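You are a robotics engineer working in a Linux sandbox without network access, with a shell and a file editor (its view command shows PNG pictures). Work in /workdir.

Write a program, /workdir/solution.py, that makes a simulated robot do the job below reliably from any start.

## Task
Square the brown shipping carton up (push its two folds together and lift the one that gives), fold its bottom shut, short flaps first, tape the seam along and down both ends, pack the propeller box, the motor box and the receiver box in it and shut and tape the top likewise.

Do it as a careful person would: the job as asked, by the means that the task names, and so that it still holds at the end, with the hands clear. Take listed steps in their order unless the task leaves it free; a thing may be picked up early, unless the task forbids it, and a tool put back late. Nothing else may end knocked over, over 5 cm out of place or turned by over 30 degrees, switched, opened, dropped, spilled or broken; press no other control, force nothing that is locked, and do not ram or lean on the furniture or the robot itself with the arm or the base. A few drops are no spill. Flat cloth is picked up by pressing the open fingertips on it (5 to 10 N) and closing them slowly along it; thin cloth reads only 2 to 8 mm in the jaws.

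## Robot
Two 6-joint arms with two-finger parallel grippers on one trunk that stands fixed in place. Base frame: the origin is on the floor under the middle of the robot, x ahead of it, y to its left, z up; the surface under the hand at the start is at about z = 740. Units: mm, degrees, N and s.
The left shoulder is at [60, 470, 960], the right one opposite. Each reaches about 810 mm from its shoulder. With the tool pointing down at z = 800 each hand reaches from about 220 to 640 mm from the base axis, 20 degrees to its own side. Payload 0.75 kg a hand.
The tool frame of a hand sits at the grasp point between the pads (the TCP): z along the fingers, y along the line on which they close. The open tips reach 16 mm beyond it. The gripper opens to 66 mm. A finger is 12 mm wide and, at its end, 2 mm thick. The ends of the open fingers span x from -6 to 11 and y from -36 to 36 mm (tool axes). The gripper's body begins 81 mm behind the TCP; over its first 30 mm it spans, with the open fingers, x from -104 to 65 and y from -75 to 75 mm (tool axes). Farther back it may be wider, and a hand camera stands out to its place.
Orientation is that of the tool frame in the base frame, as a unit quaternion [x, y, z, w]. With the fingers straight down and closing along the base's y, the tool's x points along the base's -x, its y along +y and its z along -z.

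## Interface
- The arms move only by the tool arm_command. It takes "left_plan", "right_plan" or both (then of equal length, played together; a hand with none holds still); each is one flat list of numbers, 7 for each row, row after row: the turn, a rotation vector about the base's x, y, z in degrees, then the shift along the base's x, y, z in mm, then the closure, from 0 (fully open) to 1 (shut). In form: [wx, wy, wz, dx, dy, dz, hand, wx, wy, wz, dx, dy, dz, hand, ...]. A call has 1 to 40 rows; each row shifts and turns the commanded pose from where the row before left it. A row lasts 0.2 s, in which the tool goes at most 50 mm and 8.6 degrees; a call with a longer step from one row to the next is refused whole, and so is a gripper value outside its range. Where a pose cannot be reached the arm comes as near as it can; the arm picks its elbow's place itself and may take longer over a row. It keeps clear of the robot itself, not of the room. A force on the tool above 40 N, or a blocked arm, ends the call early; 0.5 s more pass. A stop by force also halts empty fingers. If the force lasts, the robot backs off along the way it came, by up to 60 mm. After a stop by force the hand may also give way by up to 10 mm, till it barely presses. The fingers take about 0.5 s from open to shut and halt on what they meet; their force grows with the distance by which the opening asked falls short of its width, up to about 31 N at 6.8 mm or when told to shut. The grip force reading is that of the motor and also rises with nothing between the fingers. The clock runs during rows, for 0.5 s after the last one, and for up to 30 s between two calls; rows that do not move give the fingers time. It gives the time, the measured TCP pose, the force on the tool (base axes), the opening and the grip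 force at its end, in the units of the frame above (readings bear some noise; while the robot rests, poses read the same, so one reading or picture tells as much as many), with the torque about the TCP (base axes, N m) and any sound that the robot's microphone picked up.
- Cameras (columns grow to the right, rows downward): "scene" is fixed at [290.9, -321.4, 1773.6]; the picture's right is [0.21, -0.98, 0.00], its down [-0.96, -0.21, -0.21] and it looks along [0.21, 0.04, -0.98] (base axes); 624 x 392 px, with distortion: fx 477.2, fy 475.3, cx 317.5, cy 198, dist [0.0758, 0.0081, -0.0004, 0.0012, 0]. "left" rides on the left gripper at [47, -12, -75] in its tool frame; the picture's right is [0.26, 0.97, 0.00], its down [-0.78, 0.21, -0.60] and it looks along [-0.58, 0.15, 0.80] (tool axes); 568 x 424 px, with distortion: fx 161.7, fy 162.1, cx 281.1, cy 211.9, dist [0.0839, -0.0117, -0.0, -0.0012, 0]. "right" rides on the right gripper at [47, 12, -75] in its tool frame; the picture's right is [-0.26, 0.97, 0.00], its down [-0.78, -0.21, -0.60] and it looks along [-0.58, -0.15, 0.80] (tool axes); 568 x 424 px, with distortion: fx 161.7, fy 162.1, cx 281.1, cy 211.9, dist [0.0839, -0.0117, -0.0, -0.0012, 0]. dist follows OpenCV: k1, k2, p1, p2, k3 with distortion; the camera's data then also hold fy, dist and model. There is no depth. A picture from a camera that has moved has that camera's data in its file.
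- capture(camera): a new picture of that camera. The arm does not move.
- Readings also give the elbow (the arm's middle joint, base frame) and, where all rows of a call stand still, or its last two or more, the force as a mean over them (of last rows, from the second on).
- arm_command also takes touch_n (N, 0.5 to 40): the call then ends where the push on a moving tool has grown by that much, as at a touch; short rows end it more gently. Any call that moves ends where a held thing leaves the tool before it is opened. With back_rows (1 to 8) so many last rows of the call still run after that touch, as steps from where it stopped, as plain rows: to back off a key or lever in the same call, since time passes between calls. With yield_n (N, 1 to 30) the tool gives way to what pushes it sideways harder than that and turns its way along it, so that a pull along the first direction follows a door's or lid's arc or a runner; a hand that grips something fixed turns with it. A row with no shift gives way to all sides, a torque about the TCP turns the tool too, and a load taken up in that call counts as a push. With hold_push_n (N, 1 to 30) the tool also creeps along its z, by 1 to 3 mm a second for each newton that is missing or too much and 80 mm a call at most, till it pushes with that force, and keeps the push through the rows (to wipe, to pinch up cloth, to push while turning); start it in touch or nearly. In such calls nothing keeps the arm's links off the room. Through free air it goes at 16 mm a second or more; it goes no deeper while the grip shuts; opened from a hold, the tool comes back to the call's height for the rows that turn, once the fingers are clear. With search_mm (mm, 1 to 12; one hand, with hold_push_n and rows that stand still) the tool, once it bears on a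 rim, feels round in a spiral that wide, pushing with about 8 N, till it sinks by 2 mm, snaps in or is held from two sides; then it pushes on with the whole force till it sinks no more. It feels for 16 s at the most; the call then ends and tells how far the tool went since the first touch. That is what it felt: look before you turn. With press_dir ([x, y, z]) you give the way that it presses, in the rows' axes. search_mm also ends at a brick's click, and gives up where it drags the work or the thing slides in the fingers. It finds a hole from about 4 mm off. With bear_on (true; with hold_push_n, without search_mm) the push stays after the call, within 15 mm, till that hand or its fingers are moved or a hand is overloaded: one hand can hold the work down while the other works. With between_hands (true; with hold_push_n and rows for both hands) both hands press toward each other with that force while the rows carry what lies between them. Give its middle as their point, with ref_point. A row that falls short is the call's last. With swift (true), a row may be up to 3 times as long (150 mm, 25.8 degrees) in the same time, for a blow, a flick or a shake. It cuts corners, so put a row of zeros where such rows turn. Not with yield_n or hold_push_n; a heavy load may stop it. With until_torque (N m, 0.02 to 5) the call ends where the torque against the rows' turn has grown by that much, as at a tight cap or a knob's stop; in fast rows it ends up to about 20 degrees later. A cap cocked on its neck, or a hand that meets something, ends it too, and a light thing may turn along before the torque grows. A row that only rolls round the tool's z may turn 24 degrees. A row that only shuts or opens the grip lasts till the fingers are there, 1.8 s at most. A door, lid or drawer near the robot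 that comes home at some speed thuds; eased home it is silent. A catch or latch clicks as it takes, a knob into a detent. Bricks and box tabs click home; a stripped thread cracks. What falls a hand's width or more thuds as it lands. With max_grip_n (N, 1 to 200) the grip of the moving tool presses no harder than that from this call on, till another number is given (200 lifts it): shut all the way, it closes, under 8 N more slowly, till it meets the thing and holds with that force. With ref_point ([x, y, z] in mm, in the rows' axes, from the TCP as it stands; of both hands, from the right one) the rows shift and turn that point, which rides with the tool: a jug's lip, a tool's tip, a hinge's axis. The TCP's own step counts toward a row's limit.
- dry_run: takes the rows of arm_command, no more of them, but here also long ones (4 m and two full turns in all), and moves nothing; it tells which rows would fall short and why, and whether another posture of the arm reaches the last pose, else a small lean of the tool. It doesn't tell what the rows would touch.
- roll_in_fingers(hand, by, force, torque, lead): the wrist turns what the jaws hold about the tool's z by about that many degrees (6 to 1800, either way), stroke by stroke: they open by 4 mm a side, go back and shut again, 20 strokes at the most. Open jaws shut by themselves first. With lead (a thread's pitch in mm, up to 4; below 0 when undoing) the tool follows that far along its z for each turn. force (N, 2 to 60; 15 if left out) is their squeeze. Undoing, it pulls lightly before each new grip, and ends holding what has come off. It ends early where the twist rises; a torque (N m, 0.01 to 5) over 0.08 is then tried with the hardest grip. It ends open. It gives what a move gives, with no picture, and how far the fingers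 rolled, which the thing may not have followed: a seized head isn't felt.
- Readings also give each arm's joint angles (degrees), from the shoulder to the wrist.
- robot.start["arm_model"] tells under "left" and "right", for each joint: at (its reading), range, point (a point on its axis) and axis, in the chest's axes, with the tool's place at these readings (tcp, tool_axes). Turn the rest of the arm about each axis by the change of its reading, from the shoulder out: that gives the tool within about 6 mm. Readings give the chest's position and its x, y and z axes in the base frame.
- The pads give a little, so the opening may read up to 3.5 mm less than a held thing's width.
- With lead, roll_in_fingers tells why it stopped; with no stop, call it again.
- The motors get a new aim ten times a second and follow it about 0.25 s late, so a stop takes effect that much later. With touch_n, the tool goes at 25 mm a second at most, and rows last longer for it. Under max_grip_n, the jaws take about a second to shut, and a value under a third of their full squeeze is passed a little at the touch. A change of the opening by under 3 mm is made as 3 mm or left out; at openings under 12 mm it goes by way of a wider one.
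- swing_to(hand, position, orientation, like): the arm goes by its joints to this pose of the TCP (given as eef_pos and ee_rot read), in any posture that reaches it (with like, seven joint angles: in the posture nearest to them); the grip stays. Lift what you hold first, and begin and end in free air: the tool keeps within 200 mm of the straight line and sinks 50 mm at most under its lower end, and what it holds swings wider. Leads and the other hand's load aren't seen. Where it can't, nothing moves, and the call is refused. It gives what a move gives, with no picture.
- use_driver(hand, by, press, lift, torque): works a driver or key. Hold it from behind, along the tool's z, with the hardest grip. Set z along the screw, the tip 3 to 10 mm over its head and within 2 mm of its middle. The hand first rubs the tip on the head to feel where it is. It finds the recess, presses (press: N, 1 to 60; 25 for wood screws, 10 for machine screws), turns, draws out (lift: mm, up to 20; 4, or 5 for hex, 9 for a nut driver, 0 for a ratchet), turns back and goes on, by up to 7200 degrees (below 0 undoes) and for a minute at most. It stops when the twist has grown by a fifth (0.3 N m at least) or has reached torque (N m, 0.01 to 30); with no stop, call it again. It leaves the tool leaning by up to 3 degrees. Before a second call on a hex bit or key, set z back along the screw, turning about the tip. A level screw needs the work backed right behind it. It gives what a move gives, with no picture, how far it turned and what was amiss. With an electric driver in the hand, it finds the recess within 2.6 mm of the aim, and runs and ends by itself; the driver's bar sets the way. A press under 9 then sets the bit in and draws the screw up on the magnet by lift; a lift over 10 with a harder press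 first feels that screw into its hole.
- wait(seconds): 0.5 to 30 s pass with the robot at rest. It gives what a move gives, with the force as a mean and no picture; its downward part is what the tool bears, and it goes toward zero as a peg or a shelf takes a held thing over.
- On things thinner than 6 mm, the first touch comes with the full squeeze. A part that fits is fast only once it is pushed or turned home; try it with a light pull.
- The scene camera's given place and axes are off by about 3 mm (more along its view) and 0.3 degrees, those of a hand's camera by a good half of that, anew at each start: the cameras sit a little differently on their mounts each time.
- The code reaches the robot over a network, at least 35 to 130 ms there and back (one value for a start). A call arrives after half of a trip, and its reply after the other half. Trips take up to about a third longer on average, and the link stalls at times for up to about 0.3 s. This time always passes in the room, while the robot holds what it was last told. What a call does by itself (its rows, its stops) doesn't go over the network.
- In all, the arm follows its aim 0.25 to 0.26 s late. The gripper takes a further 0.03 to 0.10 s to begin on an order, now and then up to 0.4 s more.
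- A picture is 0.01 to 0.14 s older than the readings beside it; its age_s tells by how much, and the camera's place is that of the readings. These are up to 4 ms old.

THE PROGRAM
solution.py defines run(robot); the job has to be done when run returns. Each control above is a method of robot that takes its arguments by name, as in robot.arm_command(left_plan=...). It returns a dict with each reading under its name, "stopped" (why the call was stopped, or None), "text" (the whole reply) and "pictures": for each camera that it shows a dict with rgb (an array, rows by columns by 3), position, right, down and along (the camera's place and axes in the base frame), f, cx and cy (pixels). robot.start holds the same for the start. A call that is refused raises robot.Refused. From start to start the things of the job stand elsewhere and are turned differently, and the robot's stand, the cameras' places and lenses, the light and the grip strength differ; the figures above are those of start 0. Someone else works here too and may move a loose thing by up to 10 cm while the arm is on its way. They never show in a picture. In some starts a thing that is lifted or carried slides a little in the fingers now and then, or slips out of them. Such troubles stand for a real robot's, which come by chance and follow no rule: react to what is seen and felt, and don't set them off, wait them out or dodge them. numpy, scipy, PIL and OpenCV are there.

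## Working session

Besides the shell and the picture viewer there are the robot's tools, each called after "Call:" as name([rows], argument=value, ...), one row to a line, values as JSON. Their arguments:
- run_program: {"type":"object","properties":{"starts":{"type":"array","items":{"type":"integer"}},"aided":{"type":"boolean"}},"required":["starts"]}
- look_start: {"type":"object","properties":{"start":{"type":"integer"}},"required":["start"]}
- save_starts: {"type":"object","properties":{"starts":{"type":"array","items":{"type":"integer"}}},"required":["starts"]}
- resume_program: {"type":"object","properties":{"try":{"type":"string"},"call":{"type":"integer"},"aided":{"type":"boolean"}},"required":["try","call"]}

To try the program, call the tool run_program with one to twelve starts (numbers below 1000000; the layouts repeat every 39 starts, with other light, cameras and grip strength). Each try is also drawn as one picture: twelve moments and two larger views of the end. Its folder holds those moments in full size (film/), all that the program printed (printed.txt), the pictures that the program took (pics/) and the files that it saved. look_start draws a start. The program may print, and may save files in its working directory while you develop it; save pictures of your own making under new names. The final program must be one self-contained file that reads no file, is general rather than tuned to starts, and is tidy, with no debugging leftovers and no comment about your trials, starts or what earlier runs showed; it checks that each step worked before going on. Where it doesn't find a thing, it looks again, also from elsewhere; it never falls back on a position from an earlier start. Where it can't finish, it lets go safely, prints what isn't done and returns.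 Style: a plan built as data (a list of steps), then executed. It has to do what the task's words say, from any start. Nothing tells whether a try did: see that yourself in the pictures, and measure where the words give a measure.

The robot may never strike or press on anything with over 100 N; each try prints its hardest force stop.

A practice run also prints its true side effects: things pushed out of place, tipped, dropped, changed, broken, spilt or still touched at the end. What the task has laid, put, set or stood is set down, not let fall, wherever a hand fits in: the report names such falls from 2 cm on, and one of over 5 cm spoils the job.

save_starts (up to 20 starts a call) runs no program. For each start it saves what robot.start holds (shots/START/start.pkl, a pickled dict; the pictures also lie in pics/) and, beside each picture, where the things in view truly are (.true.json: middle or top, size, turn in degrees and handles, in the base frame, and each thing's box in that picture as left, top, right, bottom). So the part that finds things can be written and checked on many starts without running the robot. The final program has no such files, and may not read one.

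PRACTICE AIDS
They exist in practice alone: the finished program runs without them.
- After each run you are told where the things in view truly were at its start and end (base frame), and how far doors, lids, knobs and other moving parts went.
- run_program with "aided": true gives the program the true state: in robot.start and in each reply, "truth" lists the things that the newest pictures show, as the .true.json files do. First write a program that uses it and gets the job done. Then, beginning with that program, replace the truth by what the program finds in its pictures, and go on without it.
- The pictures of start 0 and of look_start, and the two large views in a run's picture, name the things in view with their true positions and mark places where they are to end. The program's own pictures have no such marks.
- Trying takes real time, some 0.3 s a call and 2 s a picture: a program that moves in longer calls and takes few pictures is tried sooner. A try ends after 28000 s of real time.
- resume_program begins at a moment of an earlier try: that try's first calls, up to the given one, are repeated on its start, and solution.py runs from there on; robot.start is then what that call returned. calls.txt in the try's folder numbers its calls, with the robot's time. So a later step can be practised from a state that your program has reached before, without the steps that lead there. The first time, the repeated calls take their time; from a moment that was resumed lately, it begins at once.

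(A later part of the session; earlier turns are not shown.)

```bash
cd /workdir; cat dev/job.py
```

```text
import sys; sys.path.insert(0,'/workdir/dev')
from eye import *

SIDE = {"left": 1, "right": -1}
AWAY = {hand: (A([250, 400 * SIDE[hand], 1040.0]), leaning(X, 10, Y)) for hand in HANDS}


def survey_poses(hand, middle, gaze, count=5):
    """Poses on the hand's own side that show it the flat carton, with the wrist set as differently as may be."""
    rng, options = np.random.default_rng(0), []
    while len(options) < 40:
        p = rng.uniform([250, 140, 900], [390, 240, 990]) * [1, SIDE[hand], 1] + max(middle[1], -230) * Y
        toward = turn(Z * rng.uniform(-60, 60)) @ level(middle - SHOULDER[hand])
        R = leaning(toward, rng.uniform(0, 55), turn(Z * rng.uniform(-100, 100)) @ np.cross(Z, toward))
        if R @ gaze @ unit(middle - p) > 0.87 and ease(hand, p, R) > 12:
            options.append((inverse(hand, p, R), p, R))
    chosen = options[:1]
    while len(chosen) < count:
        chosen.append(max(options, key=lambda o: min(norm((o[0] - c[0]) * [2, 2, 2, 1, 2, 0.7]) for c in chosen)))
    return [pose[1:] for pose in sorted(chosen, key=lambda c: c[0][5])]


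def stance(yaw, swing, lean, roll):
    """Tool axes that point down, leaning toward the bearing yaw + swing, with the camera on the side yaw + roll."""
    return turn(lean * heading(yaw + swing - 90)) @ tool(-Z, heading(yaw + roll - 90))


def pressing(hand, spot):
    """Pose in which both open fingertips stand on a spot, leaning no more than the reach asks."""
    toward = level(spot - SHOULDER[hand])
    options = []
    for lean in range(0, 60, 5):
        R = leaning(toward, lean, np.cross(Z, toward))
        p = at(spot - TIP * R[:, 2], spot[2] + lowest(R))
        options.append((min(ease(hand, p, R), 12) - lean / 100, p, R))
    return max(options, key=lambda option: option[0])[1:]


def flap_grip(hinge, axes, outward, bend, fan, reach):
    """Pose for pinching a long bottom flap; outward is +1 for the back one and -1 for the front one."""
    u, n, h = axes.T
    k, s = cs(bend)
    along, normal = -k * n + outward * s * h, s * n + outward * k * h
    k, s = cs(fan)
    return hinge + reach * along, tool(-k * along - outward * s * u, -normal)


HAND_BODY = A([block((-28, 28), (-69, 69), (-81, -60)), block((-35, 35), (-78, 78), (-105, -81)),
               block((-104, -30), (-22, 22), (-145, -100)), block((35, 65), (-27, 27), (-100, -65)),
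               block((-32, 32), (-35, 35), (-215, -105))])
FINGERS = A([block((-8, 12), (-42, 42), (-20, 16)), block((-22, 22), (-60, 60), (-60, -20))])
HAND_SKIN = skin(HAND_BODY)
FURNITURE = A([block((-500, 172), (-900, 900), (0, 835)), block((-500, 1500), (-1500, 1500), (0, TABLE))])


def room(hand, p, R, solids):
    """How well a pose keeps clear of the arm's limits and the hand's body of the solids; below 0 it won't do."""
    worth = ease(hand, p, R)
    if worth < 0:
        return worth
    return min(worth, distance(p + HAND_SKIN @ R.T, np.concatenate([solids, FURNITURE])) - 6)


def limb(hand, q, load):
    """The solids of a forearm and its hand with what it holds."""
    p, R = forward(hand, q)
    forearm = A([block((-30, 30), (-30, 30), (-FOREARM, 0))])
    return np.concatenate([placed(np.concatenate([HAND_BODY, FINGERS, *load]), p, R),
                           placed(forearm, p - HAND * R[:, 2], turn(Z * q[0]) @ turn(Y * (q[1] + q[2])))])


def route(hand, start, end, load, solids):
    """Joint angles to pass through so that the arm gets from start to end clear of the solids."""
    index, weights, _ = rim(limb(hand, start, load), 30)

    def gap(q):
        return distance(np.einsum("ni,nij->nj", weights, limb(hand, q, load)[index]), solids)

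    def clear(a, b):
        count = int(abs((b - a) * [1, 1, 1, 0.6, 0.6, 0.3]).max() / 2.5) + 2
        for q in rng.permutation(np.linspace(a, b, count)):
            if gap(q) < min(30, *(0.8 * g + norm((q - e)[:5]) / 3 for e, g in ends)):
                return False
        return True

    rng, ends = np.random.default_rng(0), [(q, gap(q)) for q in (start, end)]
    if clear(start, end):
        return [end]
    for spread in np.linspace(0.3, 2, 400):
        vias = np.linspace(start, end, 4)[1:3] + spread * (rng.normal(size=(2, 6)) * 7 + rng.normal(size=6) * 10 - [0, 12, 0, 0, 0, 0])
        way = [start, *vias, end]
        if all(q[4] > 15 and ease(hand, *forward(hand, q)) > 5 for q in vias) and all(map(clear, way, way[1:])):
            return way[1:]
    raise Trouble(f"the {hand} hand finds no free way")


def against(spot, normal, z, sense=1):
    """Pose in which both open fingertips touch a face on either side of a spot."""
    R = tool(z, sense * np.cross(normal, z))
    return spot - R @ [3.5, 0, TIP] + 6.5 * abs(R[:, 0] @ normal) * normal, R


def slant(yaw, lean):
    k, s = cs(lean)
    return s * heading(yaw) - k * Z


ROLLER, GUN_GRIP = A([141.5, -50.5, 0]), A([-54.5, -17, 2])
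GUN_TOOL = turn(4.5 * X) @ turn(-7.5 * Y) @ turn(-4.7 * Z) @ tool(slant(0, 33), Y)


def gun_pose(roller, travel, pitch):
    k, s = cs(pitch)
    axes = np.column_stack([-k * travel - s * Z, k * Z - s * travel, np.cross(Z, travel)])
    return roller + axes @ (GUN_GRIP - ROLLER), axes @ GUN_TOOL


class Job:
    upright, loads = False, {'left': [], 'right': []}
    BACK_AT, FRONT_AT, BACK_FAN, FRONT_FAN, REACH = 175, 88, 4, 28, 78

    def __init__(self, robot):
        self.robot, self.body = robot, Body(robot)
        self.eyes = Eyes(robot, self.body)

    def obstacles(self):
        return np.concatenate([FURNITURE, standing(self.carton, self.upright)])

    def travel(self, within=9, **goals):
        """Take the hands to far poses, one after the other, round whatever is in the way."""
        body = self.body
        for hand, (p, R, *rest) in goals.items():
            other = HANDS[hand == "left"]
            solids = np.concatenate([self.obstacles(), limb(other, body[other].q, self.loads[other])])
            way = route(hand, body[hand].aim, body[hand].solve(p, R, None), self.loads[hand], solids); print('   route', hand, len(way))
            body.go(**{hand: [(*forward(hand, q), *rest[:1]) for q in way]}, by_joints=True, within=within)

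    def see_blank(self):
        flat = find_blank(self.eyes.look())
        print('   blank', flat, self.robot.truth.get('c', {}).get('centre'), self.robot.truth.get('c', {}).get('yaw'))
        return flat

    def calibrate(self):
        body, eyes = self.body, self.eyes
        scene = eyes.look()
        flat = find_blank(scene)
        middle = at(flat, TABLE) + SHORT / 2 * heading(flat[2])
        shots = {hand: [] for hand in HANDS}
        for left, right in zip(*(survey_poses(hand, middle, eyes.mounts[hand][1][:, 2]) for hand in HANDS)):
            body.go(left=left, right=right, by_joints=True, within=99)
            for hand in HANDS:
                shots[hand].append((eyes.look(hand), body[hand].q))
        eyes.calibrate(scene, shots, flat)

    def opening_grips(self, x, y, yaw, rise, lift, angle, back_bend, front_bend, pull):
        axes = carton_axes(yaw, rise)
        u, n, h = axes.T
        k, s = cs(angle)
        across = SHORT * (k * u + s * h)
        origin = at(A([x, y, 0]) - across / 2, TABLE + lift + (HINGE_LONG + FLAP) * cs(rise)[1])
        hinge = origin - HINGE_LONG * n
        front = flap_grip(hinge + self.FRONT_AT * u + 2 * h, axes, -1, front_bend, self.FRONT_FAN, self.REACH)
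        back = flap_grip(hinge + (self.BACK_AT - SHORT) * u + across + 5 * h, axes, 1, back_bend, self.BACK_FAN, self.REACH)
        force = pull * (k * h - s * u)
        return (*front, None, -force), (*back, None, force)

    def catch_flap(self):
        body = self.body
        flat = self.see_blank()
        origin, axes = at(flat, TABLE), carton_axes(flat[2])
        u, n, _ = axes.T
        spot, hold = pressing("left", origin + 125 * u + 15 * n + 12 * Z)
        hinge = origin + self.BACK_AT * u - HINGE_LONG * n + 11 * Z
        R = flap_grip(hinge, axes, 1, 62, self.BACK_FAN, 0)[1]
        near_tip = TIP * R[:, 2] + SPAN / 2 * R[:, 1]
        start = at(hinge - (FLAP + 7) * n - near_tip, TABLE + lowest(R))
        body.go(left=(spot + 90 * Z, hold, 0), right=(start + 110 * Z, R, 0), by_joints=True, within=9)
        body.go(left=(spot + 10 * Z,), right=(start + 10 * Z,), within=4)
        body.move(left=[(spot,), (spot, None, None, -15 * Z)], right=(start,), speed=6)
        start[2] = body["right"].p[2]
        body.move(left=(None, None, None, -15 * Z - 2 * n),
                  right=[(start + 2 * Z,), (start + 8 * n + 3.5 * Z,), (start + 10 * n + 5 * Z, None, None, 3 * n)], speed=4)
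        self.robot.tr('right')
        for bend, depth in ((10, 6), (25, 8), (40, 10), (55, 12), (66, 14)):
            k, s = cs(bend)
            edge = hinge + FLAP * (s * Z - k * n)
            push = 2.5 * (k * n - s * Z) + min(4, bend / 7) * (k * Z + s * n)
            body.move(left=(None, None, None, -15 * Z - (push @ n) * n), right=(edge + depth * R[:, 2] - near_tip, None, None, push), speed=9)
            self.robot.tr('right')
        p, R = flap_grip(hinge, axes, 1, 62, self.BACK_FAN, self.REACH)
        body.move(right=(p, R, 1), speed=9, hold=2)
        self.robot.tr('right', 'scene')
        if body["right"].width < 1.5:
            raise Trouble("the flap slipped off the finger")

    def pull_open(self):
        body = self.body
        back_off = level(SHOULDER["left"] - body["left"].p)
        body.move(left=[body.shift("left", 0, None, NO_PUSH), body.shift("left", 30 * Z + 30 * back_off),
                        body.shift("left", 150 * Z + 130 * back_off)], right=body.shift("right", 0, None, NO_PUSH))
        (p, R, *_), back = self.opening_grips(345, -85, -88, 45, 2, 2, 42, 0, 0)
        body.go(left=(p - 150 * R[:, 2], R, 0.45), by_joints=True, within=9)
        body.go(right=back, speed=20)
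        body.go(left=(p - 55 * R[:, 2], R, 0.45))
        body.go(left=(p,), speed=12)
        body.move(left=(None, None, 1), hold=3)
        self.robot.tr('left')
        stages = [self.opening_grips(*stage) for stage in (
            (338, -82, -92, 50, 10, 10, 35, 0, 1), (335, -80, -97, 55, 16, 20, 30, 0, 2), (335, -80, -105, 64, 20, 33, 27, 3, 3),
            (335, -80, -112, 72, 20, 45, 25, 5, 3), (340, -75, -121, 82, 20, 58, 22, 8, 3), (350, -70, -131, 90, 18, 75, 20, 10, 3),
            (360, -65, -142, 90, 18, 92, 20, 12, 3), (365, -60, -148, 90, 18, 104, 20, 12, 3), (370, -55, -140, 90, 16, 88, 20, 6, 1),
            (375, -50, -131, 90, 12, 74, 20, 2, 0), (375, -50, -131, 90, 1, 74, 20, 2, 0))]
        for part in (stages[:8], stages[8:]):
            body.move(left=[front for front, _ in part], right=[back for _, back in part], speed=12)
            self.robot.tr()
        body.move(left=(None, None, 0.5), right=(None, None, 0.5), hold=3)
        body.move(**{hand: body.shift(hand, -60 * body[hand].R[:, 2]) for hand in HANDS}, speed=15)
        body.go(**AWAY, by_joints=True, within=99)
        self.robot.tr()

    def see_carton(self, guess, spread=(20, 20, 8, 10, 8, 8, 8, 8)):
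        fit = match(standing, guess, spread, [(self.eyes.look(), 0, 0)], windows=(20, 14, 10, 6, 4, 3, 2))
        print('   carton', fit.values, round(fit.share, 2)); match.share = fit.share
        self.carton = fit.values
        return fit.values

    def fold_grips(self, middle, diagonal, angle, depth, width, push):
        k, s = cs(angle)
        across = A([LONG + SHORT * k, SHORT * s])
        e, bisector = heading(diagonal), heading(diagonal - bearing(across) + angle / 2)
        grips = {}
        for hand, side in SIDE.items():
            R = leaning(side * bisector, 65, np.cross(side * bisector, Z))
            tips = at(middle, TABLE + FLAP + HINGE_LONG) - side * (e * norm(across) / 2 - depth * bisector)
            grips[hand] = tips - TIP * R[:, 2], R, 1 - width / SPAN, side * push * e
        return grips

    def push_folds(self, guess=(375, -50, -131, 66, 0, 0, -23, 0), end=(350, 30, -95)):
        body, end, goal = self.body, A(end, float), 131
        self.see_carton(A(guess, float))
        for attempt in range(4):
            x, y, yaw, rest = self.carton[:4]
            if rest > 88:
                break
            k, s = cs(rest)
            start = A([x, y, yaw + bearing([LONG + SHORT * k, SHORT * s])])
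            width = 24 + (rest - 63) * 0.6
            if attempt == 0:
                body.go(**self.fold_grips(start, start[2], rest, -45, width, 0), by_joints=True, within=5)
            body.go(**self.fold_grips(start, start[2], rest, -8, width, 0), speed=15, within=3)
            stages = []
            for share in np.linspace(0, 1, 6):
                angle = rest + share * (goal - rest)
                k, s = cs(angle)
                force = min(550, 16 * (angle - rest)) * math.hypot(LONG + SHORT * k, SHORT * s) / (LONG * SHORT * s)
                k, s = cs(angle / 2)
                reach, place = width / 2 / cs(rest / 2)[1] + share, start + share * (end - start)
                stages.append(self.fold_grips(place, place[2], angle, reach * k - 8, 2 * reach * s, force))
            body.move(**{hand: [stage[hand] for stage in stages] for hand in HANDS}, speed=8)
            self.robot.tr()
            body.move(**self.fold_grips(end, end[2], 88, -10, 48, 0), speed=10)
            body.go(**self.fold_grips(end, end[2], 88, -45, 48, 0), speed=20, within=99)
            self.robot.tr()
            goal += (90 - self.see_carton(A([*end[:2], end[2] - 35, 88, *self.carton[4:]]))[3]) / 0.9
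        body.go(**AWAY, by_joints=True, within=99)

    def fold_short(self, goal=153):
        body = self.body
        x, y, yaw, _, *flaps = self.carton
        middle = A([x, y, TABLE + HINGE_LONG + (0 if self.upright else FLAP)])
        ways = {}
        for hand, side in SIDE.items():
            inward = side * heading(yaw)
            hinge = middle - inward * LONG / 2 + HINGE_SHORT * Z + 3 * heading(yaw + 90)
            ways[hand] = []
            for bend, reach, lean in ((-12, 70, 25), (0, 70, 25), (15, 70, 25), (30, 69, 25), (45, 67, 25), (65, 64, 25), (85, 60, 25),
                                      (105, 57, 23), (130, 55, 15), (goal, 55, 2)):
                k, s = cs(bend)
                normal = s * Z - k * inward
                R = leaning(inward, lean, heading(yaw - 90))
                tip = hinge + reach * (k * Z + s * inward) + (BOARD + 1 + 5.5 * abs(R[:, 0] @ normal)) * normal
                push = np.clip(bend / 35, 0, 1) * 240 / reach * (-normal - 0.6 * max(k, 0) * Z)
                ways[hand].append((tip - R @ [3.5, 0, TIP], R, 0, push))
        self.travel(**{hand: (way[0][0] + 40 * Z, way[0][1], way[0][2]) for hand, way in ways.items()})
        body.go(**{hand: way[0] for hand, way in ways.items()}, speed=20)
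        body.move(**{hand: way[1:] for hand, way in ways.items()}, speed=9, hold=20)
        self.robot.tr()
        body.move(**{hand: [way[8][:3] + (way[8][3] / 2,), way[7][:3] + (NO_PUSH,), way[6][:3], (way[6][0] + 75 * Z,)] for hand, way in ways.items()}, speed=14)
        self.carton[[5, 7]] = 90
        self.travel(**AWAY, within=99)
        self.robot.tr()
        self.see_carton(self.carton)

    def carry(self, goal):
        body = self.body
        start = A(self.carton[:3])
        places = np.linspace(start, goal, 5)
        height = TABLE + HINGE_LONG + FLAP + 15

        def way(hand, swing, lean, sense, gap, push=0):
            poses = []
            for x, y, yaw in places:
                outward = -SIDE[hand] * heading(yaw + 90)
                spot = A([x, y, height]) + (SHORT / 2 + BOARD + gap) * outward
                poses.append((*against(spot, outward, slant(bearing(-outward) + swing, lean), sense), 0, -push * outward))
            return poses

        solids = [standing([*place, *self.carton[3:]]) for place in places]
        chosen = {}
        for hand in HANDS:
            options = [(swing, lean, sense) for swing in range(-45, 46, 15) for lean in (40, 50, 60, 72, 85) for sense in (1, -1)]
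            worth = [min(12, *(room(hand, *pose[:2], s) for pose, s in zip(way(hand, *o, 0), solids)), room(hand, *way(hand, *o, 50)[0][:2], solids[0])) - abs(o[0]) / 20 - o[1] / 20 for o in options]
            chosen[hand] = options[np.argmax(worth)]; print('   chose', hand, chosen[hand], max(worth))
        self.travel(**{hand: way(hand, *chosen[hand], 50)[0] for hand in HANDS})
        body.go(**{hand: way(hand, *chosen[hand], 8)[0] for hand in HANDS}, speed=20)
        body.move(**{hand: way(hand, *chosen[hand], -1, 8)[0] for hand in HANDS}, speed=5)
        body.move(**{hand: way(hand, *chosen[hand], -1, 8)[1:] for hand in HANDS}, speed=14)
        body.move(**{hand: way(hand, *chosen[hand], 40)[-1] for hand in HANDS}, speed=14)
        self.robot.tr()
        self.see_carton(A([*goal, *self.carton[3:]]))
        if match.share < 0.5: raise Trouble('lost')

    def fold_long(self):
        body = self.body
        x, y, yaw, _, front, _, back, _ = self.carton
        rim_middle = A([x, y, TABLE + 2 * HINGE_LONG + (0 if self.upright else FLAP)])
        self.top, across = rim_middle + BOARD * Z, heading(yaw + 90)

        def on_flap(inward, bend, reach):
            k, s = cs(bend)
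            normal = s * Z - k * inward
            return rim_middle - inward * SHORT / 2 + reach * (k * Z + s * inward) + BOARD * normal, normal

        def left(bend, reach, force):
            spot, normal = on_flap(across, bend, reach)
            R = leaning(across, 47, heading(yaw + 180))
            return spot + 6.5 * abs(R[:, 0] @ normal) * normal - R @ [3.5, 0, TIP], R, 0, -force * normal

        def right(bend, reach, force):
            spot, normal = on_flap(-across, bend, reach)
            R = leaning(-across, 42 - bend / 4, -across)
            return spot - R @ [3.5, 35, TIP], R, 0, -force * normal

        brace = left(0, -14, 0)
        start = right(back - 14, 66, 0)
        self.travel(left=(brace[0] - 40 * across, *brace[1:3]), right=(start[0] + 25 * across, *start[1:3]))
        body.go(left=(brace[0] - 6 * across,), right=start, speed=20)
        body.move(left=brace, right=right(back - 3, 66, 0), speed=5)
        steps = ((back + 15, 66, 2.5), (back + 30, 66, 4.5), (35, 64, 5.5), (55, 62, 6), (75, 59, 6.5), (90, 57, 7))
        for part in (steps[:3], steps[3:]):
            body.move(left=[left(0, -14, force * cs(bend)[0]) for bend, _, force in part], right=[right(*step) for step in part], speed=9)
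            self.robot.tr()
        hook = right(90, 57, 10)
        body.move(left=[(brace[0] - 22 * across,), left(front - 14, 70, 0)], right=hook, speed=14)
        steps = ((front, 70, 0), (15, 70, 2.5), (30, 70, 5), (45, 72, 5.5), (58, 80, 5), (70, 89, 4.5), (81, 95, 4.5), (90, 97, 5))
        for part in (steps[:3], steps[3:5], steps[5:]):
            body.move(left=[left(*step) for step in part],
                      right=[(*hook[:3], hook[3] - force * cs(bend)[0] * across) for bend, _, force in part], speed=9)
            self.robot.tr()
            if type(self.robot.r).__name__ != 'Fake' and norm(body['left'].p - body['left'].goal[0]) > 22: raise Trouble('jam')
        body.move(left=(None, None, None, -13 * Z), right=(None, None, None, NO_PUSH))
        body.move(right=body.shift("right", 80 * Z + 40 * across), speed=20)
        self.carton[4:] = 90
        self.travel(right=AWAY["right"], within=99)
        self.robot.tr('scene', 'left')

    def take_gun(self, x=443, y=-466, yaw=22):
        body = self.body
        axes = turn(Z * yaw)
        p, R = A([x, y, 769]) + axes @ [-45, -17, 0], axes @ tool(slant(0, 31), Y)
        self.travel(right=(p + 110 * Z - 20 * axes[:, 0], R, 0.2), within=5)
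        body.go(right=(p,), speed=12)
        body.move(right=(None, None, 1), hold=4)
        body.move(right=(p + 60 * Z, None, None, 6 * Z), speed=10)
        body.move(right=(p + 220 * Z,), speed=20)
        self.robot.tr('right', 'scene')
```

```bash
cd /workdir; cat dev/eye.py; cat dev/rig.py; cat dev/L dev/V
```

```text
from collections import namedtuple
from core import *

LONG, SHORT, FLAP, BOARD = 240.0, 170.0, 86.5, 3.5
HINGE_LONG, HINGE_SHORT = 50.5, 47.0

# ---------------------------------------------------------------- pictures


class View:
    """A picture with its camera. axes: columns right, down, along."""

    def __init__(self, picture):
        self.rgb = A(picture["rgb"], np.float32)
        self.place = A(picture["position"], float)
        self.axes = Rotation.from_matrix(np.column_stack([picture[k] for k in ("right", "down", "along")])).as_matrix()
        self.lens = A([[picture["f"], 0, picture["cx"]], [0, picture["fy"], picture["cy"]], [0, 0, 1]])
        self.dist = A(picture["dist"], float)
        tint = np.log(cv2.blur(self.rgb, (3, 3)) + 8)
        tint -= tint.mean(2, keepdims=True)
        plain = tint[(self.rgb.min(2) > 70) & (self.rgb.max(2) < 245) & (np.ptp(tint, axis=2) < 0.3)]
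        if len(plain) > 500:
            self.rgb /= np.exp(np.median(plain, 0))

    def pixels(self, points, error=np.zeros(6)):
        """Where points show, the camera being off by error (shift, then turn)."""
        local = (points - self.place - error[:3]) @ turn(error[3:]) @ self.axes
        x, y = local[:, :2].T / np.maximum(local[:, 2], 1e-3)
        k1, k2, p1, p2, _ = self.dist
        r2 = np.minimum(x * x + y * y, 5.0)
        k = 1 + k1 * r2 + k2 * r2 * r2
        bent = np.column_stack([x * k + 2 * p1 * x * y + p2 * (r2 + 2 * x * x), y * k + p1 * (r2 + 2 * y * y) + 2 * p2 * x * y])
        return bent * self.lens[[0, 1], [0, 1]] + self.lens[:2, 2]

    def within(self, pixels, margin=0):
        return ((pixels >= margin) & (pixels <= A(self.rgb.shape[1::-1]) - 1 - margin)).all(-1)

    def sample(self, pixels, image=None):
        flat = pixels.reshape(len(pixels), -1, 2).astype(np.float32)
        values = cv2.remap(self.rgb if image is None else image, flat, None, cv2.INTER_LINEAR, borderMode=cv2.BORDER_REPLICATE)
        return values.reshape(*pixels.shape[:-1], -1)

    def shift(self, error):
        self.place, self.axes = self.place + error[:3], turn(error[3:]) @ self.axes

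    def plan(self, z):
        """The picture as a map of the plane at this height, on the points of MAP."""
        pixels = self.pixels(np.dstack([MAP, np.full(MAP.shape[:2], z)]).reshape(-1, 3)).reshape(MAP.shape)
        return self.sample(pixels) * self.within(pixels)[..., None]


CELL = 4
MAP = np.dstack(np.meshgrid(np.arange(80, 840, CELL), np.arange(-860, 560, CELL), indexing="ij")).astype(float)


def best_rectangle(score, length, width, yaws):
    """Middle, yaw and worth of the rectangle that holds the most of a map's score and has the least round it."""
    reach = int(math.hypot(length, width) / 2 / CELL) + 4
    grid = CELL * np.dstack(np.mgrid[-reach:reach + 1, -reach:reach + 1])
    best = None, None, -1
    for yaw in yaws:
        beyond = (abs(grid @ turn(Z * yaw)[:2, :2]) - [length / 2, width / 2]).max(2)
        inside, border = beyond < 0, (beyond > 2) & (beyond < 14)
        worth = cv2.filter2D(score.astype(np.float32), -1, inside / inside.sum() - 0.5 * border / border.sum(),
                             borderType=cv2.BORDER_CONSTANT)
        if worth.max() > best[2]:
            best = MAP.reshape(-1, 2)[worth.argmax()], yaw, worth.max()
    return best


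def warmth(rgb):
    return (rgb[..., 0] - rgb[..., 2]) / (rgb[..., 0] + rgb[..., 2] + 40)


def brown(rgb):
    """1 for card, 0 for what is grey."""
    return np.clip(warmth(rgb) / 0.2, 0, 1.2)


def dark(rgb):
    return np.clip((120 - rgb.mean(-1)) / 60, 0, 1)


# A solid is an array of four rows: a corner and the three edges that leave it.

def entry(solids, origin, rays):
    """How far along each ray the first solid is met, in ray lengths."""
    inverses = np.linalg.inv(solids[:, 1:])
    start = np.einsum("si,sij->sj", origin - solids[:, 0], inverses)
    with np.errstate(divide="ignore", invalid="ignore"):
        pace = 1 / np.einsum("ri,sij->rsj", rays, inverses)
        low, high = -start * pace, (1 - start) * pace
    near, far = np.minimum(low, high).max(2), np.maximum(low, high).min(2)
    return np.where((near < far) & (far > 0), near, np.inf).min(1)


def rim(solids, spacing):
    """Samples along the long edges of solids: which solid, the weights of its rows, and the edge's row."""
    samples = []
    for s, solid in enumerate(solids):
        for row in (1, 2, 3):
            count = round(norm(solid[row]) / spacing)
            for corner in ((0, 0), (0, 1), (1, 0), (1, 1)):
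                samples += [(s, row, 1, *np.insert(A(corner, float), row - 1, (i + 0.5) / count)) for i in range(count)]
    samples = A(samples)
    return samples[:, 0].astype(int), samples[:, 2:], samples[:, 1].astype(int)


def block(*spans):
    """The solid between the given ends on x, y and z."""
    low, high = A(spans, float).T
    return np.vstack([low, np.diag(high - low)])


def placed(solids, p, R):
    return solids @ R.T + p * A([[1], [0], [0], [0]])


def skin(solids, spacing=16):
    index, weights, _ = rim(solids, spacing)
    return np.einsum("ni,nij->nj", weights, solids[index])


def distance(points, solids):
    lengths = norm(solids[:, 1:], axis=2)
    local = np.einsum("psj,sij->psi", points[:, None] - solids[:, 0], solids[:, 1:] / lengths[..., None])
    return norm(np.maximum(np.maximum(-local, local - lengths), 0), axis=2).min()


def seek(view, error, points, along, outward, colour, window):
    """Look across an edge, at each of its points, for where the colour ends: which were found, their pixels and normals."""
    pixels = view.pixels(points, error)
    tangent = view.pixels(points + along, error) - pixels
    tangent /= norm(tangent, axis=1, keepdims=True)
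    normal = tangent[:, ::-1] * [1, -1]
    normal *= np.sign(((view.pixels(points + outward, error) - pixels) * normal).sum(1, keepdims=True))
    offsets = np.arange(-window - 3, window + 3.5, 0.5)
    across = pixels[:, None] + offsets[:, None] * normal[:, None]
    rgb = view.sample(across[:, :, None] + A([-3, -1, 1, 3])[:, None] * tangent[:, None, None]).mean(2)
    fit = colour(rgb)
    drop = (fit[:, 1:-11] + fit[:, 3:-9] - fit[:, 9:-3] - fit[:, 11:-1]) / 2
    best = (drop * (1 - 0.4 * (offsets[6:-6] / window) ** 2)).argmax(1)
    n = np.arange(len(points))
    near = rgb[n[:, None], best[:, None] + np.arange(13)]
    inner, outer = near[:, 1], near[:, 11]
    step = inner - outer
    share = ((near[:, 2:11] - outer[:, None]) * step[:, None]).sum(2) / ((step ** 2).sum(1)[:, None] + 1)
    offset = offsets[best + 6] + (np.clip(share, 0, 1).sum(1) - 4.5) / 2
    good = (drop[n, best] > 0.4) & (outer.mean(1) > 0.3 * inner.mean(1))
    return good, (pixels + offset[:, None] * normal)[good], normal[good]


def outline(view, error, solids, samples, colour, window, hiding=None):
    """Find the solids' outline in a picture: the samples found, their pixels and normals, and how many were sought."""
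    index, weights, row = samples
    points = np.einsum("ni,nij->nj", weights, solids[index])
    along = solids[index, row] / norm(solids[index, row], axis=1, keepdims=True)
    origin = view.place + error[:3]
    rays = points - origin
    side = np.cross(rays, along)
    side *= 0.6 / np.maximum(norm(side, axis=1, keepdims=True), 1e-6)
    plus, minus = (np.isfinite(entry(solids, origin, rays + sign * side)) for sign in (1, -1))
    side[plus] *= -1
    pixels = view.pixels(points, error)
    ahead = rays @ view.axes[:, 2] > 0.4 * norm(rays, axis=1)
    keep = (plus != minus) & ahead & view.within(pixels, 4)
    keep &= ~np.isfinite(entry(solids, origin, rays + side * norm(rays, axis=1, keepdims=True) * 5 / view.lens[0, 0]))
    if hiding is not None:
        keep &= entry(hiding, origin, rays) > 1
    keep = np.flatnonzero(keep)
    if not len(keep):
        return keep, np.zeros((0, 2)), np.zeros((0, 2)), 0
    good, seen, normal = seek(view, error, points[keep], along[keep], side[keep], colour, window)
    return keep[good], seen, normal, len(keep)


Fit = namedtuple("Fit", "values share errors edges")


def match(shape, guess, spread, views, colour=brown, windows=(14, 10, 6, 4, 3, 2), spacing=9, hiding=None):
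    """Fit shape(values) to its outline in views, each given as (view, how far its camera may be off in mm and degrees).

    Returns the values, the cameras' errors and the share of the outline that fits."""
    count = len(guess)
    prior = np.r_[guess, np.zeros(6 * len(views))]
    sigma = np.r_[spread, np.repeat([doubt for _, *doubt in views], 3)] + 1e-6
    state, samples = prior.copy(), rim(shape(prior[:count]), spacing)
    for window in windows:
        errors, solids = state[count:].reshape(-1, 6), shape(state[:count])
        found = [outline(view, error, solids, samples, colour, window, hiding) for (view, *_), error in zip(views, errors)]

        def misses(x):
            solids = shape(x[:count])
            return np.concatenate([
                ((view.pixels(np.einsum("ni,nij->nj", samples[1][k], solids[samples[0][k]]), error) - seen) * normal).sum(1)
                for (view, *_), error, (k, seen, normal, _) in zip(views, x[count:].reshape(-1, 6), found)])

        miss = misses(state)
        loose = np.flatnonzero(sigma > 1e-3)
        slopes = np.column_stack([(misses(state + 0.05 * np.eye(len(state))[i]) - miss) / 0.05 for i in loose])
        step = np.zeros(len(loose))
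        for scale in np.geomspace(window, max(window / 6, 0.6), 6):
            weight = 1 / (1 + ((miss + slopes @ step) / scale) ** 2) ** 2 / (2 * max(scale, 1)) ** 2
            normal_matrix = (slopes.T * weight) @ slopes + np.diag(sigma[loose] ** -2)
            step = -np.linalg.solve(normal_matrix, slopes.T @ (weight * miss) + ((state - prior) / sigma ** 2)[loose])
        state[loose] += step
    miss = miss + slopes @ step
    match.doubt = np.zeros(len(state)); match.doubt[loose] = np.sqrt(np.diag(np.linalg.inv(normal_matrix))); match.found = found; match.miss = miss
    edges = [(np.einsum("ni,nij->nj", samples[1][k], solids[samples[0][k]]), seen, normal) for k, seen, normal, _ in found]
    return Fit(state[:count], (abs(miss) < 1.2).sum() / max(40, sum(f[3] for f in found)), state[count:].reshape(-1, 6), edges)


# ---------------------------------------------------------------- the carton

def carton_axes(yaw, rise=0):
    """Columns: along the front wall, bottom to top, front to back. rise lifts the bottom end."""
    u = heading(yaw)
    return turn(-rise * u) @ np.column_stack([u, np.cross(Z, u), Z])


def carton(origin, axes, angle, bottom=(0, 0, 0, 0), top=(0, 0, 0, 0)):
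    """The twelve boards. origin is the middle of the front wall's outer face; flaps: front, right, back, left, folded inward."""
    k, s = cs(angle)
    corners = A([[-120, 0, 0], [120, 0, 0], [120 + SHORT * k, 0, SHORT * s], [-120 + SHORT * k, 0, SHORT * s]]) + BOARD * Z
    boards = []
    for i, (start, end) in enumerate(zip(corners, np.roll(corners, -1, 0))):
        along, half = unit(end - start), (HINGE_LONG, HINGE_SHORT)[i % 2]
        inward = np.cross(along, Y)
        boards.append([start - half * Y, end - start, 2 * half * Y, -BOARD * inward])
        for sign, fold in ((-1, bottom[i]), (1, top[i])):
            k, s = cs(fold)
            boards.append([start + 3 * along + sign * half * Y, end - start - 6 * along,
                           FLAP * (sign * k * Y + s * inward), BOARD * (sign * s * Y - k * inward)])
    boards = A(boards) @ axes.T
    boards[:, 0] += origin
    return boards


def blank(values):
    x, y, yaw = values
    return carton(A([x, y, TABLE]), carton_axes(yaw), 2)


def standing(values, shut_below=False):
    """The carton on end: its middle, yaw and wall angle, then the folds of the four flaps that point up."""
    x, y, yaw, angle, *flaps = values
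    axes = carton_axes(yaw, 90)
    k, s = cs(angle)
    middle = A([x, y, TABLE + HINGE_LONG + (0 if shut_below else FLAP)])
    origin = middle - axes @ [SHORT / 2 * k, 0, SHORT / 2 * s + BOARD / 2]
    return carton(origin, axes, angle, flaps, [90 * shut_below] * 4)


# ---------------------------------------------------------------- the cameras

# Edges of the open fingers as the right hand's camera sees them (tool axes): from, to, outward.
FINGER_EDGES = A([
    [[9.1, -36.8, 12.7], [13.8, -47.2, -10.7], X], [[-2.8, -33.4, 8.8], [-7.8, -33.3, -14.8], -X],
    [[9.9, 37.1, 9.9], [14.0, 46.8, -11.4], X], [[-2.0, 32.5, 5.2], [-4.6, 32.5, -23.1], -X],
    [[5.1, -33.2, 15.7], [2.2, -33.2, 15.7], Z], [[6.4, 32.5, 15.7], [2.8, 32.5, 15.7], Z]])


def gaps(view, error, points, seen, normal):
    return ((view.pixels(points, error) - seen) * normal).sum(1)


def mount_error(hand, shots):
    """How far a hand's camera sits from its given place (tool axes), by where the fingers show."""
    start, end, outward = np.tile(FINGER_EDGES * [1, -1 if hand == "left" else 1, 1], (7, 1, 1)).swapaxes(0, 1)
    points = start + np.repeat(np.linspace(0, 1, 7), len(FINGER_EDGES))[:, None] * (end - start)
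    shift = np.zeros(3)
    for window in (10, 5, 3):
        found = []
        for view, q in shots:
            p, R = forward(hand, q)
            good, *edge = seek(view, np.r_[R @ shift, 0, 0, 0], p + points @ R.T, (end - start) @ R.T / 20, outward @ R.T, dark, window)
            found.append((view, R, p + points[good] @ R.T, *edge))
        shift = least_squares(
            lambda x: np.concatenate([gaps(view, np.r_[R @ x, 0, 0, 0], *edge) for view, R, *edge in found] + [x / 2]),
            shift, loss="soft_l1", f_scale=0.5).x
    return shift


def joint_errors(scene, shots, flat):
    """The errors of both arms' joint readings and of the scene camera that make all views of the flat carton agree."""
    middle = A([*flat[:2], TABLE])
    found = [(None, scene, None, match(blank, flat, [0, 0, 0], [(scene, 1, 0.1)], windows=(3, 2)).edges[0])]
    for hand in HANDS:
        for view, q in shots[hand]:
            fit = match(blank, flat, [0, 0, 0], [(view, 15, 4)], windows=(30, 22, 14, 8, 5, 3, 2))
            print('   view', hand, q.round(), fit.errors[0], round(fit.share, 2), len(fit.edges[0][0]))
            if fit.share > 0.4:
                found.append((hand, view, q, fit.edges[0]))
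    if min(sum(entry[0] == hand for entry in found) for hand in HANDS) < 3:
        raise Trouble("the hands' cameras do not make out the flat carton")
    spread = A([1.2, 0.6, 0.6, 2.5, 2.5, 2.5] * 2 + [3, 3, 4, 0.3, 0.3, 0.3] + [20, 20, 2])

    def misses(x):
        parts = [x / spread]
        for hand, view, q, (points, *edge) in found:
            error = x[12:18]
            if hand:
                (p0, R0), (p, R) = forward(hand, q), forward(hand, q + x[6 * HANDS.index(hand):][:6])
                error = np.r_[p + R @ R0.T @ (view.place - p0) - view.place, rotvec(R @ R0.T)]
            moved = middle + (points - middle) @ turn(Z * x[20]).T + [x[18], x[19], 0]
            miss = gaps(view, error, moved, *edge)
            parts.append(np.arcsinh(2 * miss) / (8 if hand else 4))
        return np.concatenate(parts)

    result = least_squares(misses, np.zeros(len(spread)), max_nfev=40)
    print('   bundle', result.x, np.median(abs(np.sinh(result.fun[21:] * 8) / 2)), result.nfev)
    return {"left": result.x[:6], "right": result.x[6:12], "scene": result.x[12:18]}


class Eyes:
    def __init__(self, robot, body):
        self.robot, self.body, self.scene_error, self.mounts = robot, body, np.zeros(6), {}
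        for hand in HANDS:
            view, arm = View(robot.start["pictures"][hand]), body[hand]
            self.mounts[hand] = arm.R.T @ (view.place - arm.p), arm.R.T @ view.axes

    def look(self, camera="scene"):
        view = View(self.robot.capture(camera=camera)["pictures"][camera])
        if camera == "scene":
            view.shift(self.scene_error)
        else:
            arm, (place, axes) = self.body[camera], self.mounts[camera]
            view.place, view.axes = arm.p + arm.R @ place, arm.R @ axes
        return view

    def calibrate(self, scene, shots, flat):
        for hand in HANDS:
            shift = mount_error(hand, shots[hand]); print('   mount', hand, shift)
            self.mounts[hand] = self.mounts[hand][0] + shift, self.mounts[hand][1]
            for view, q in shots[hand]:
                view.place = view.place + forward(hand, q)[1] @ shift
        errors = joint_errors(scene, shots, flat)
        self.scene_error = self.scene_error + errors["scene"]
        for hand in HANDS:
            self.body[hand].correct(errors[hand])


def find_blank(view):
    """x, y and yaw of the flat carton's front wall, or None."""
    tone = warmth(view.plan(TABLE + 10))
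    middle, yaw, worth = best_rectangle((tone > 0.1) & (tone < 0.42), LONG + SHORT, 274, range(-138, -41, 3))
    fit = match(blank, [*(middle - SHORT / 2 * heading(yaw)[:2]), yaw], [15, 15, 4], [(view, 0, 0)], windows=(10, 6, 4, 3, 2))
    find_blank.info = worth, fit.share
    return fit.values if worth > 0.35 and fit.share > 0.35 else None
"""dev harness: logging, truth, resume, fake robot"""
import sys, os, pickle, traceback, time; sys.path.insert(0,'/workdir/dev')
import core
from core import *
import lib
np.set_printoptions(precision=1, suppress=True, linewidth=170)
def log(self,reply,plans):
    out=f"[{self.robot.n} {reply['time_s']:.0f}s] {(reply['stopped'] or '')[:60]}{[(k[:22],v) for k,v in reply.items() if 'reach' in k or 'short' in k or 'sound' in k or 'heard' in k] or ''}"
    for h in plans:
        a=self[h]; i=lambda v:' '.join('%.0f'%x for x in v)
        out+=f" {h[0].upper()} p[{i(a.p)}] e[{i(a.p-a.goal[0])}] r[{i(rotvec(a.R@a.goal[1].T))}] F[{i(a.force)}] w{a.width:.0f}"
    print(out.replace('-0 ','0 ').replace('-0]','0]'))
Body.log=log
class Count:
    def __init__(s,robot,n=0): s.r=robot; s.n=n; s.start=robot.start; s.Refused=robot.Refused; s.truth={}; s.note(s.start)
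    def note(s,r):
        for t in r.get('truth',[]) or []: s.truth[t['name'].replace('brown shipping carton','c').strip()]=t
    def __getattr__(s,k):
        if k.startswith('__'): raise AttributeError(k)
        def f(**kw):
            s.n+=1; r=getattr(s.r,k)(**kw); s.note(r); return r
        return f
    def __reduce__(s): return (int,(s.n,))
    def tr(s,*cams):
        if isinstance(s.r,Fake): return s.truth
        s.truth={}
        for c in cams or ('scene',): s.capture(camera=c)
        c=s.truth.get('c',{}); sh=lambda k:''.join(w[0] for w in k.split()).upper().replace('F','f',1) if k.startswith('front') else ''.join(w[0] for w in k.split()).upper()
        an={k[2:]:t['now'] for k,t in s.truth.items() if 'now' in t}
        print('    truth',*[c[k] for k in ('centre','yaw','tilt') if k in c],' '.join(f'{sh(k)}={v:.0f}' for k,v in sorted(an.items(),key=lambda kv:kv[0].split()[1:]+[kv[0]]) if abs(v)>1.5))
        g=s.truth.get('red tape gun'); job=getattr(Count,'job',None)
        if g and job and g['centre'][2]>790:
            import mo,job as J; a=job.body['right']; c,G=mo.guntruth(g,a.R@J.GUN_TOOL.T); ro=c+G@J.ROLLER; loc=''
            if hasattr(job,'top'): t=heading(job.carton[2]); loc=A([t,np.cross(Z,t),Z])@(ro-job.top)
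            print('    roller',ro.round(),loc,'psi %.0f'%math.degrees(math.atan2(-G[2,0],G[2,1])),'cant %.0f'%math.degrees(G[2,2]),'tcp',(G.T@(a.p-c)).round(),'slip',rotvec(G.T@a.R@J.GUN_TOOL.T).round())
        for k in s.truth:
            if not k.startswith('c') and k not in ('red tape gun','leaflet','motor box','propeller box','receiver box'): print('    ',s.truth[k])
        return s.truth
class Fake:
    Refused=ValueError
    def __init__(s,start):
        s.start=pickle.load(open(f'/workdir/shots/{start}/start.pkl','rb')); s.t=0
        import lay; s.start['truth']=list(lay.load(start).values())
        s.q={h:Arm(h,s.start).q for h in HANDS}; s.cmd={h:forward(h,s.q[h]-SAG) for h in HANDS}; s.w={h:66 for h in HANDS}; s.clear=None
        s.HP={h:{} for h in HANDS}
    def pts(s,h):
        w=int(s.w[h]/11+.5)*11
        if w not in s.HP[h]: s.HP[h][w]=lib.handpts(h,w)
        p,R=forward(h,s.q[h]); P=s.HP[h][w]; return p+P@R.T,P[:,2]<-12
    def reply(s):
        r={'stopped':None,'time_s':s.t,'pictures':s.start['pictures']}
        for h in HANDS:
            p,R=forward(h,s.q[h]); j=s.q[h]*([-1,1,1,-1,1,-1] if h=='left' else 1)
            r.update({h+'_eef_pos':p,h+'_ee_rot':Rotation.from_matrix(R).as_quat(),h+'_width':max(s.w[h],3.),h+'_wrist_force':[0,0,0],h+'_joint angles':np.insert(j,2,0)})
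        return r
    def arm_command(s,**kw):
        pl={h:A(kw[h+'_plan']).reshape(-1,7) for h in HANDS if h+'_plan' in kw}; m=[999]*4; q6={h:999 for h in pl}
        for i in range(len(next(iter(pl.values())))):
            for h,P in pl.items():
                r=P[i]; assert norm(r[:3])<8.6 and norm(r[3:6])<50,r
                p,R=s.cmd[h]; s.cmd[h]=(p+r[3:6],turn(r[:3])@R); q=inverse(h,*s.cmd[h],s.q[h]); assert q is not None
                q=q+SAG; d=q-s.q[h]; s.q[h]=s.q[h]+np.sign(d)*np.maximum(abs(d)-FRICTION,0); s.w[h]=66*(1-r[6]); q6[h]=min(q6[h],abs(q[4]))
            (a,ua),(b,ub)=s.pts('left'),s.pts('right'); both=np.vstack([a[ua],b[ub]])
            c=[lib.gap(a,b),np.maximum(both[:,0]-172,both[:,2]-835).min(),both[:,2].min()-740,999 if s.clear is None else lib.gap(both,s.clear)]
            m=np.minimum(m,c); s.t+=.2
        s.t+=.6
        print('        hh %.0f plat %.0f tab %.0f thing %.0f'%tuple(m),*[f'{h[0]}{s.q[h].round().astype(int)} q6>{q6[h]:.0f}' for h in pl])
        return s.reply()
    def capture(s,camera): return s.reply()
    def wait(s,seconds): s.t+=seconds; return s.reply()
def play(robot,Job,steps,state=None):
    """steps: list of (name, args...)"""
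    if not isinstance(robot,Fake): sys.stdout=open('log.txt','w',buffering=1)
    if state:
        job=pickle.load(open('/workdir/runs/'+state,'rb')); rb=Count(robot,job.robot); job.robot=job.body.robot=job.eyes.robot=rb
    else: rb=Count(robot); job=Job(rb)
    Count.job=job
    for st in steps:
        st=st if isinstance(st,tuple) else (st,); name=st[0] if isinstance(st[0],str) else st[0].__name__
        print('==',name,*st[1:])
        try: getattr(job,st[0])(*st[1:]) if isinstance(st[0],str) else st[0](job,*st[1:])
        except Exception: print(traceback.format_exc()[-700:]); break
        if not isinstance(robot,Fake): pickle.dump(job,open(f'{rb.n}.pkl','wb')); print('   saved',rb.n)
    return job
def draw(view,solids,error=np.zeros(6),found=None,sc=2):
    import eye
    im=cv2.resize(np.clip(view.rgb,0,255).astype(np.uint8)[:,:,::-1],None,fx=sc,fy=sc,interpolation=cv2.INTER_CUBIC)
    i,w,r=eye.rim(solids,4); P=np.einsum('ni,nij->nj',w,solids[i]); o=view.place+error[:3]
    ok=(eye.entry(solids,o,P-o)>0.995)&((P-o)@view.axes[:,2]>.4*norm(P-o,axis=1))
    for u in view.pixels(P[ok],error): cv2.circle(im,tuple(int(x) for x in (u+.5)*sc),0,(255,0,0),1)
    if found is not None:
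        for u in found[1]: cv2.circle(im,tuple(int(x) for x in (u+.5)*sc),2,(0,0,255),-1)
    return im
def things(path):
    import json
    d=json.load(open(path)); d=d['things'] if isinstance(d,dict) else d
    return {t['name'].replace('brown shipping carton','c').strip():t for t in d}
#!/bin/bash
# print the newest log
d=$(ls -d /workdir/runs/* | tail -1); echo $d; cut -c1-${W:-170} $d/log.txt | ${@:-cat}; tail -5 $d/printed.txt
#!/usr/bin/env python3
# V cols scale idx... [run=NNN]: montage of the newest run's pictures by order (negative from the end) -> v/a.png
import sys,glob,subprocess
a=sys.argv[1:]; run=sorted(glob.glob('/workdir/runs/*'))[-1]
if a[-1].startswith('run='): run=glob.glob('/workdir/runs/'+a.pop()[4:]+'*')[0]
fs=[f for f in sorted(glob.glob(run+'/pics/*.png')) if '/000_' not in f]
print(' '.join(f'{i}:{f.split("/")[-1][:-4]}' for i,f in enumerate(fs)) if len(a)<3 else '')
if len(a)>2: subprocess.run(['python3','/workdir/dev/mont.py','/workdir/v/a.png',a[0],a[1]]+[fs[int(i)] for i in a[2:]])
```

Call:
resume_program(try="051_start31", call=178, aided=true)

```text
start 31: the program ran to its end; ended at 283 s after 31 calls; force stops 0; side effects: none; picture: runs/052_start31/film.png
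truly, at the start (base frame, mm): brown shipping carton middle [416.0, -46.0, 742.0], turned -87.0 degrees; propeller box middle [431.0, 207.0, 757.0], turned -108.0 degrees; brown shipping carton inside top [371.0, -48.0, 828.0], turned -87.0 degrees; motor box middle [327.0, 258.0, 760.0], turned 94.0 degrees; receiver box middle [642.0, 177.0, 755.0], turned 137.0 degrees; brown shipping carton left bottom flap middle [324.0, -15.0, 749.0], turned to 0.0 degrees (shut 90.0, open 0.0); brown shipping carton front bottom flap middle [322.0, -50.0, 742.0], turned to 0.0 degrees (shut 90.0, open 0.0); brown shipping carton left wall middle [414.0, -11.0, 749.0], turned to 2.0 degrees (shut 90.0, open 0.0); brown shipping carton back bottom flap middle [330.0, -220.0, 752.0], turned to 0.0 degrees (shut 90.0, open 0.0); brown shipping carton left top flap middle [504.0, -6.0, 749.0], turned to 0.0 degrees (shut 90.0, open 0.0); brown shipping carton back wall middle [424.0, -215.0, 752.0], turned to 178.0 degrees (shut 90.0, open 0.0); brown shipping carton front top flap middle [510.0, -41.0, 742.0], turned to 0.0 degrees (shut 90.0, open 0.0); brown shipping carton back top flap middle [518.0, -211.0, 752.0], turned to 0.0 degrees (shut 90.0, open 0.0)
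truly, at the end (base frame, mm): brown shipping carton middle [391.0, 15.0, 876.0], turned -166.0 degrees; propeller box middle [430.0, 235.0, 757.0], turned -109.0 degrees; brown shipping carton inside top [413.0, -69.0, 921.0], turned -166.0 degrees; motor box middle [327.0, 258.0, 760.0], turned 94.0 degrees; receiver box middle [642.0, 177.0, 755.0], turned 137.0 degrees; brown shipping carton back wall middle [428.0, -155.0, 876.0], turned to 92.3 degrees (shut 90.0, open 0.0); brown shipping carton back bottom flap middle [432.0, -172.0, 967.0], turned to -23.7 degrees (shut 90.0, open 0.0); brown shipping carton front bottom flap middle [391.0, 16.0, 970.0], turned to -1.2 degrees (shut 90.0, open 0.0); brown shipping carton back top flap middle [428.0, -155.0, 783.0], turned to 0.6 degrees (shut 90.0, open 0.0); brown shipping carton front top flap middle [391.0, 15.0, 783.0], turned to 0.4 degrees (shut 90.0, open 0.0); brown shipping carton right bottom flap middle [334.0, -91.0, 920.0], turned to 94.7 degrees (shut 90.0, open 0.0); brown shipping carton left bottom flap middle [486.0, -49.0, 920.0], turned to 93.6 degrees (shut 90.0, open 0.0); brown shipping carton right wall middle [292.0, -100.0, 876.0], turned to 87.7 degrees (shut 90.0, open 0.0); brown shipping carton left wall middle [528.0, -40.0, 876.0], turned to 87.7 degrees (shut 90.0, open 0.0); brown shipping carton right top flap middle [293.0, -100.0, 787.0], turned to 1.2 degrees (shut 90.0, open 0.0); brown shipping carton left top flap middle [528.0, -40.0, 787.0], turned to -0.5 degrees (shut 90.0, open 0.0)
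truly, parts that move: brown shipping carton left bottom flap turns from 90 (shut) to 0 (open) degrees: 0 at the start, 0 to 102.4 on the way, 93.6 at the end; brown shipping carton front bottom flap turns from 90 (shut) to 0 (open) degrees: 0 at the start, -1.4 to 0 on the way, -1.2 at the end; brown shipping carton left wall turns from 90 (shut) to 0 (open) degrees: 2 at the start, 2 to 87.7 on the way, 87.7 at the end; brown shipping carton back bottom flap turns from 90 (shut) to 0 (open) degrees: 0 at the start, -23.7 to 0 on the way, -23.7 at the end; brown shipping carton left top flap turns from 90 (shut) to 0 (open) degrees: 0 at the start, -0.5 to 0 on the way, -0.5 at the end; brown shipping carton back wall turns from 90 (shut) to 0 (open) degrees: 178 at the start, 92.3 to 178 on the way, 92.3 at the end; brown shipping carton front top flap turns from 90 (shut) to 0 (open) degrees: 0 at the start, -1.6 to 0.4 on the way, 0.4 at the end; brown shipping carton back top flap turns from 90 (shut) to 0 (open) degrees: 0 at the start, 0 to 2 on the way, 0.6 at the end
```

```bash
cd /workdir; dev/L
```

```text
/workdir/runs/052_start31
== fric 47 1 0 -20 18
    truth [388.0, 0.0, 876.0] -166.0 90 BBF=-24 LBF=94 RBF=95 BW=92 LW=88 RW=88
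   route left 1
[163 249s]  L p[402 23 895] e[-1 0 1] r[0 -1 -1] F[-12 26 2] w66 R p[437 -188 892] e[3 0 4] r[0 0 -1] F[-3 -20 3] w66
   saved 164
== fric 75 1 0 20
    truth [387.0, 5.0, 876.0] -167.0 90 BBF=-24 LBF=94 RBF=95 BW=92 LW=88 RW=88
   route left 3
[168 255s]  L p[372 21 888] e[9 3 3] r[-1 0 1] F[6 3 -3] w66 R p[432 -184 889] e[2 -1 0] r[0 -1 0] F[9 -8 -5] w66
   saved 169
== fric 82 1 0 -20
    truth [372.0, 4.0, 876.0] -166.0 90 BBF=-24 LBF=94 RBF=95 BW=92 LW=88 RW=88
   route left 1
[173 260s]  L p[385 24 886] e[-3 -2 2] r[0 0 0] F[-8 17 5] w66 R p[420 -186 889] e[1 -3 0] r[0 0 0] F[4 -10 -5] w66
   saved 174
== fric 47 1 1 20
    truth [390.0, 8.0, 876.0] -166.0 90 BBF=-24 LBF=94 RBF=95 BW=92 LW=88 RW=88
   route left 3
[178 266s]  L p[368 22 891] e[2 0 -3] r[1 0 0] F[7 -1 -4] w0 R p[440 -180 892] e[3 0 3] r[0 -1 0] F[-6 -10 3] w66
   saved 179
== fric 47 -1 0 -20
    truth [391.0, 11.0, 876.0] -165.0 90 BBF=-24 LBF=94 RBF=95 BW=92 LW=88 RW=88
   route left 3
[183 276s]  L p[405 29 900] e[-1 -1 2] r[0 0 -1] F[-10 15 2] w66 R p[444 -176 892] e[3 -1 3] r[0 -1 0] F[-5 -10 3] w66
   saved 184
== fric 70 -1 0 20
    truth [391.0, 12.0, 876.0] -166.0 90 BBF=-24 LBF=94 RBF=95 BW=92 LW=88 RW=88
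   route left 3
[188 282s]  L p[369 24 891] e[1 1 -3] r[1 0 0] F[5 1 -7] w66 R p[438 -176 889] e[0 -1 0] r[0 0 0] F[5 -7 -4] w66
   saved 189
== true_carton
    truth [391.0, 15.0, 876.0] -166.0 90 BBF=-24 LBF=94 RBF=95 BW=92 LW=88 RW=88
   saved 190
```

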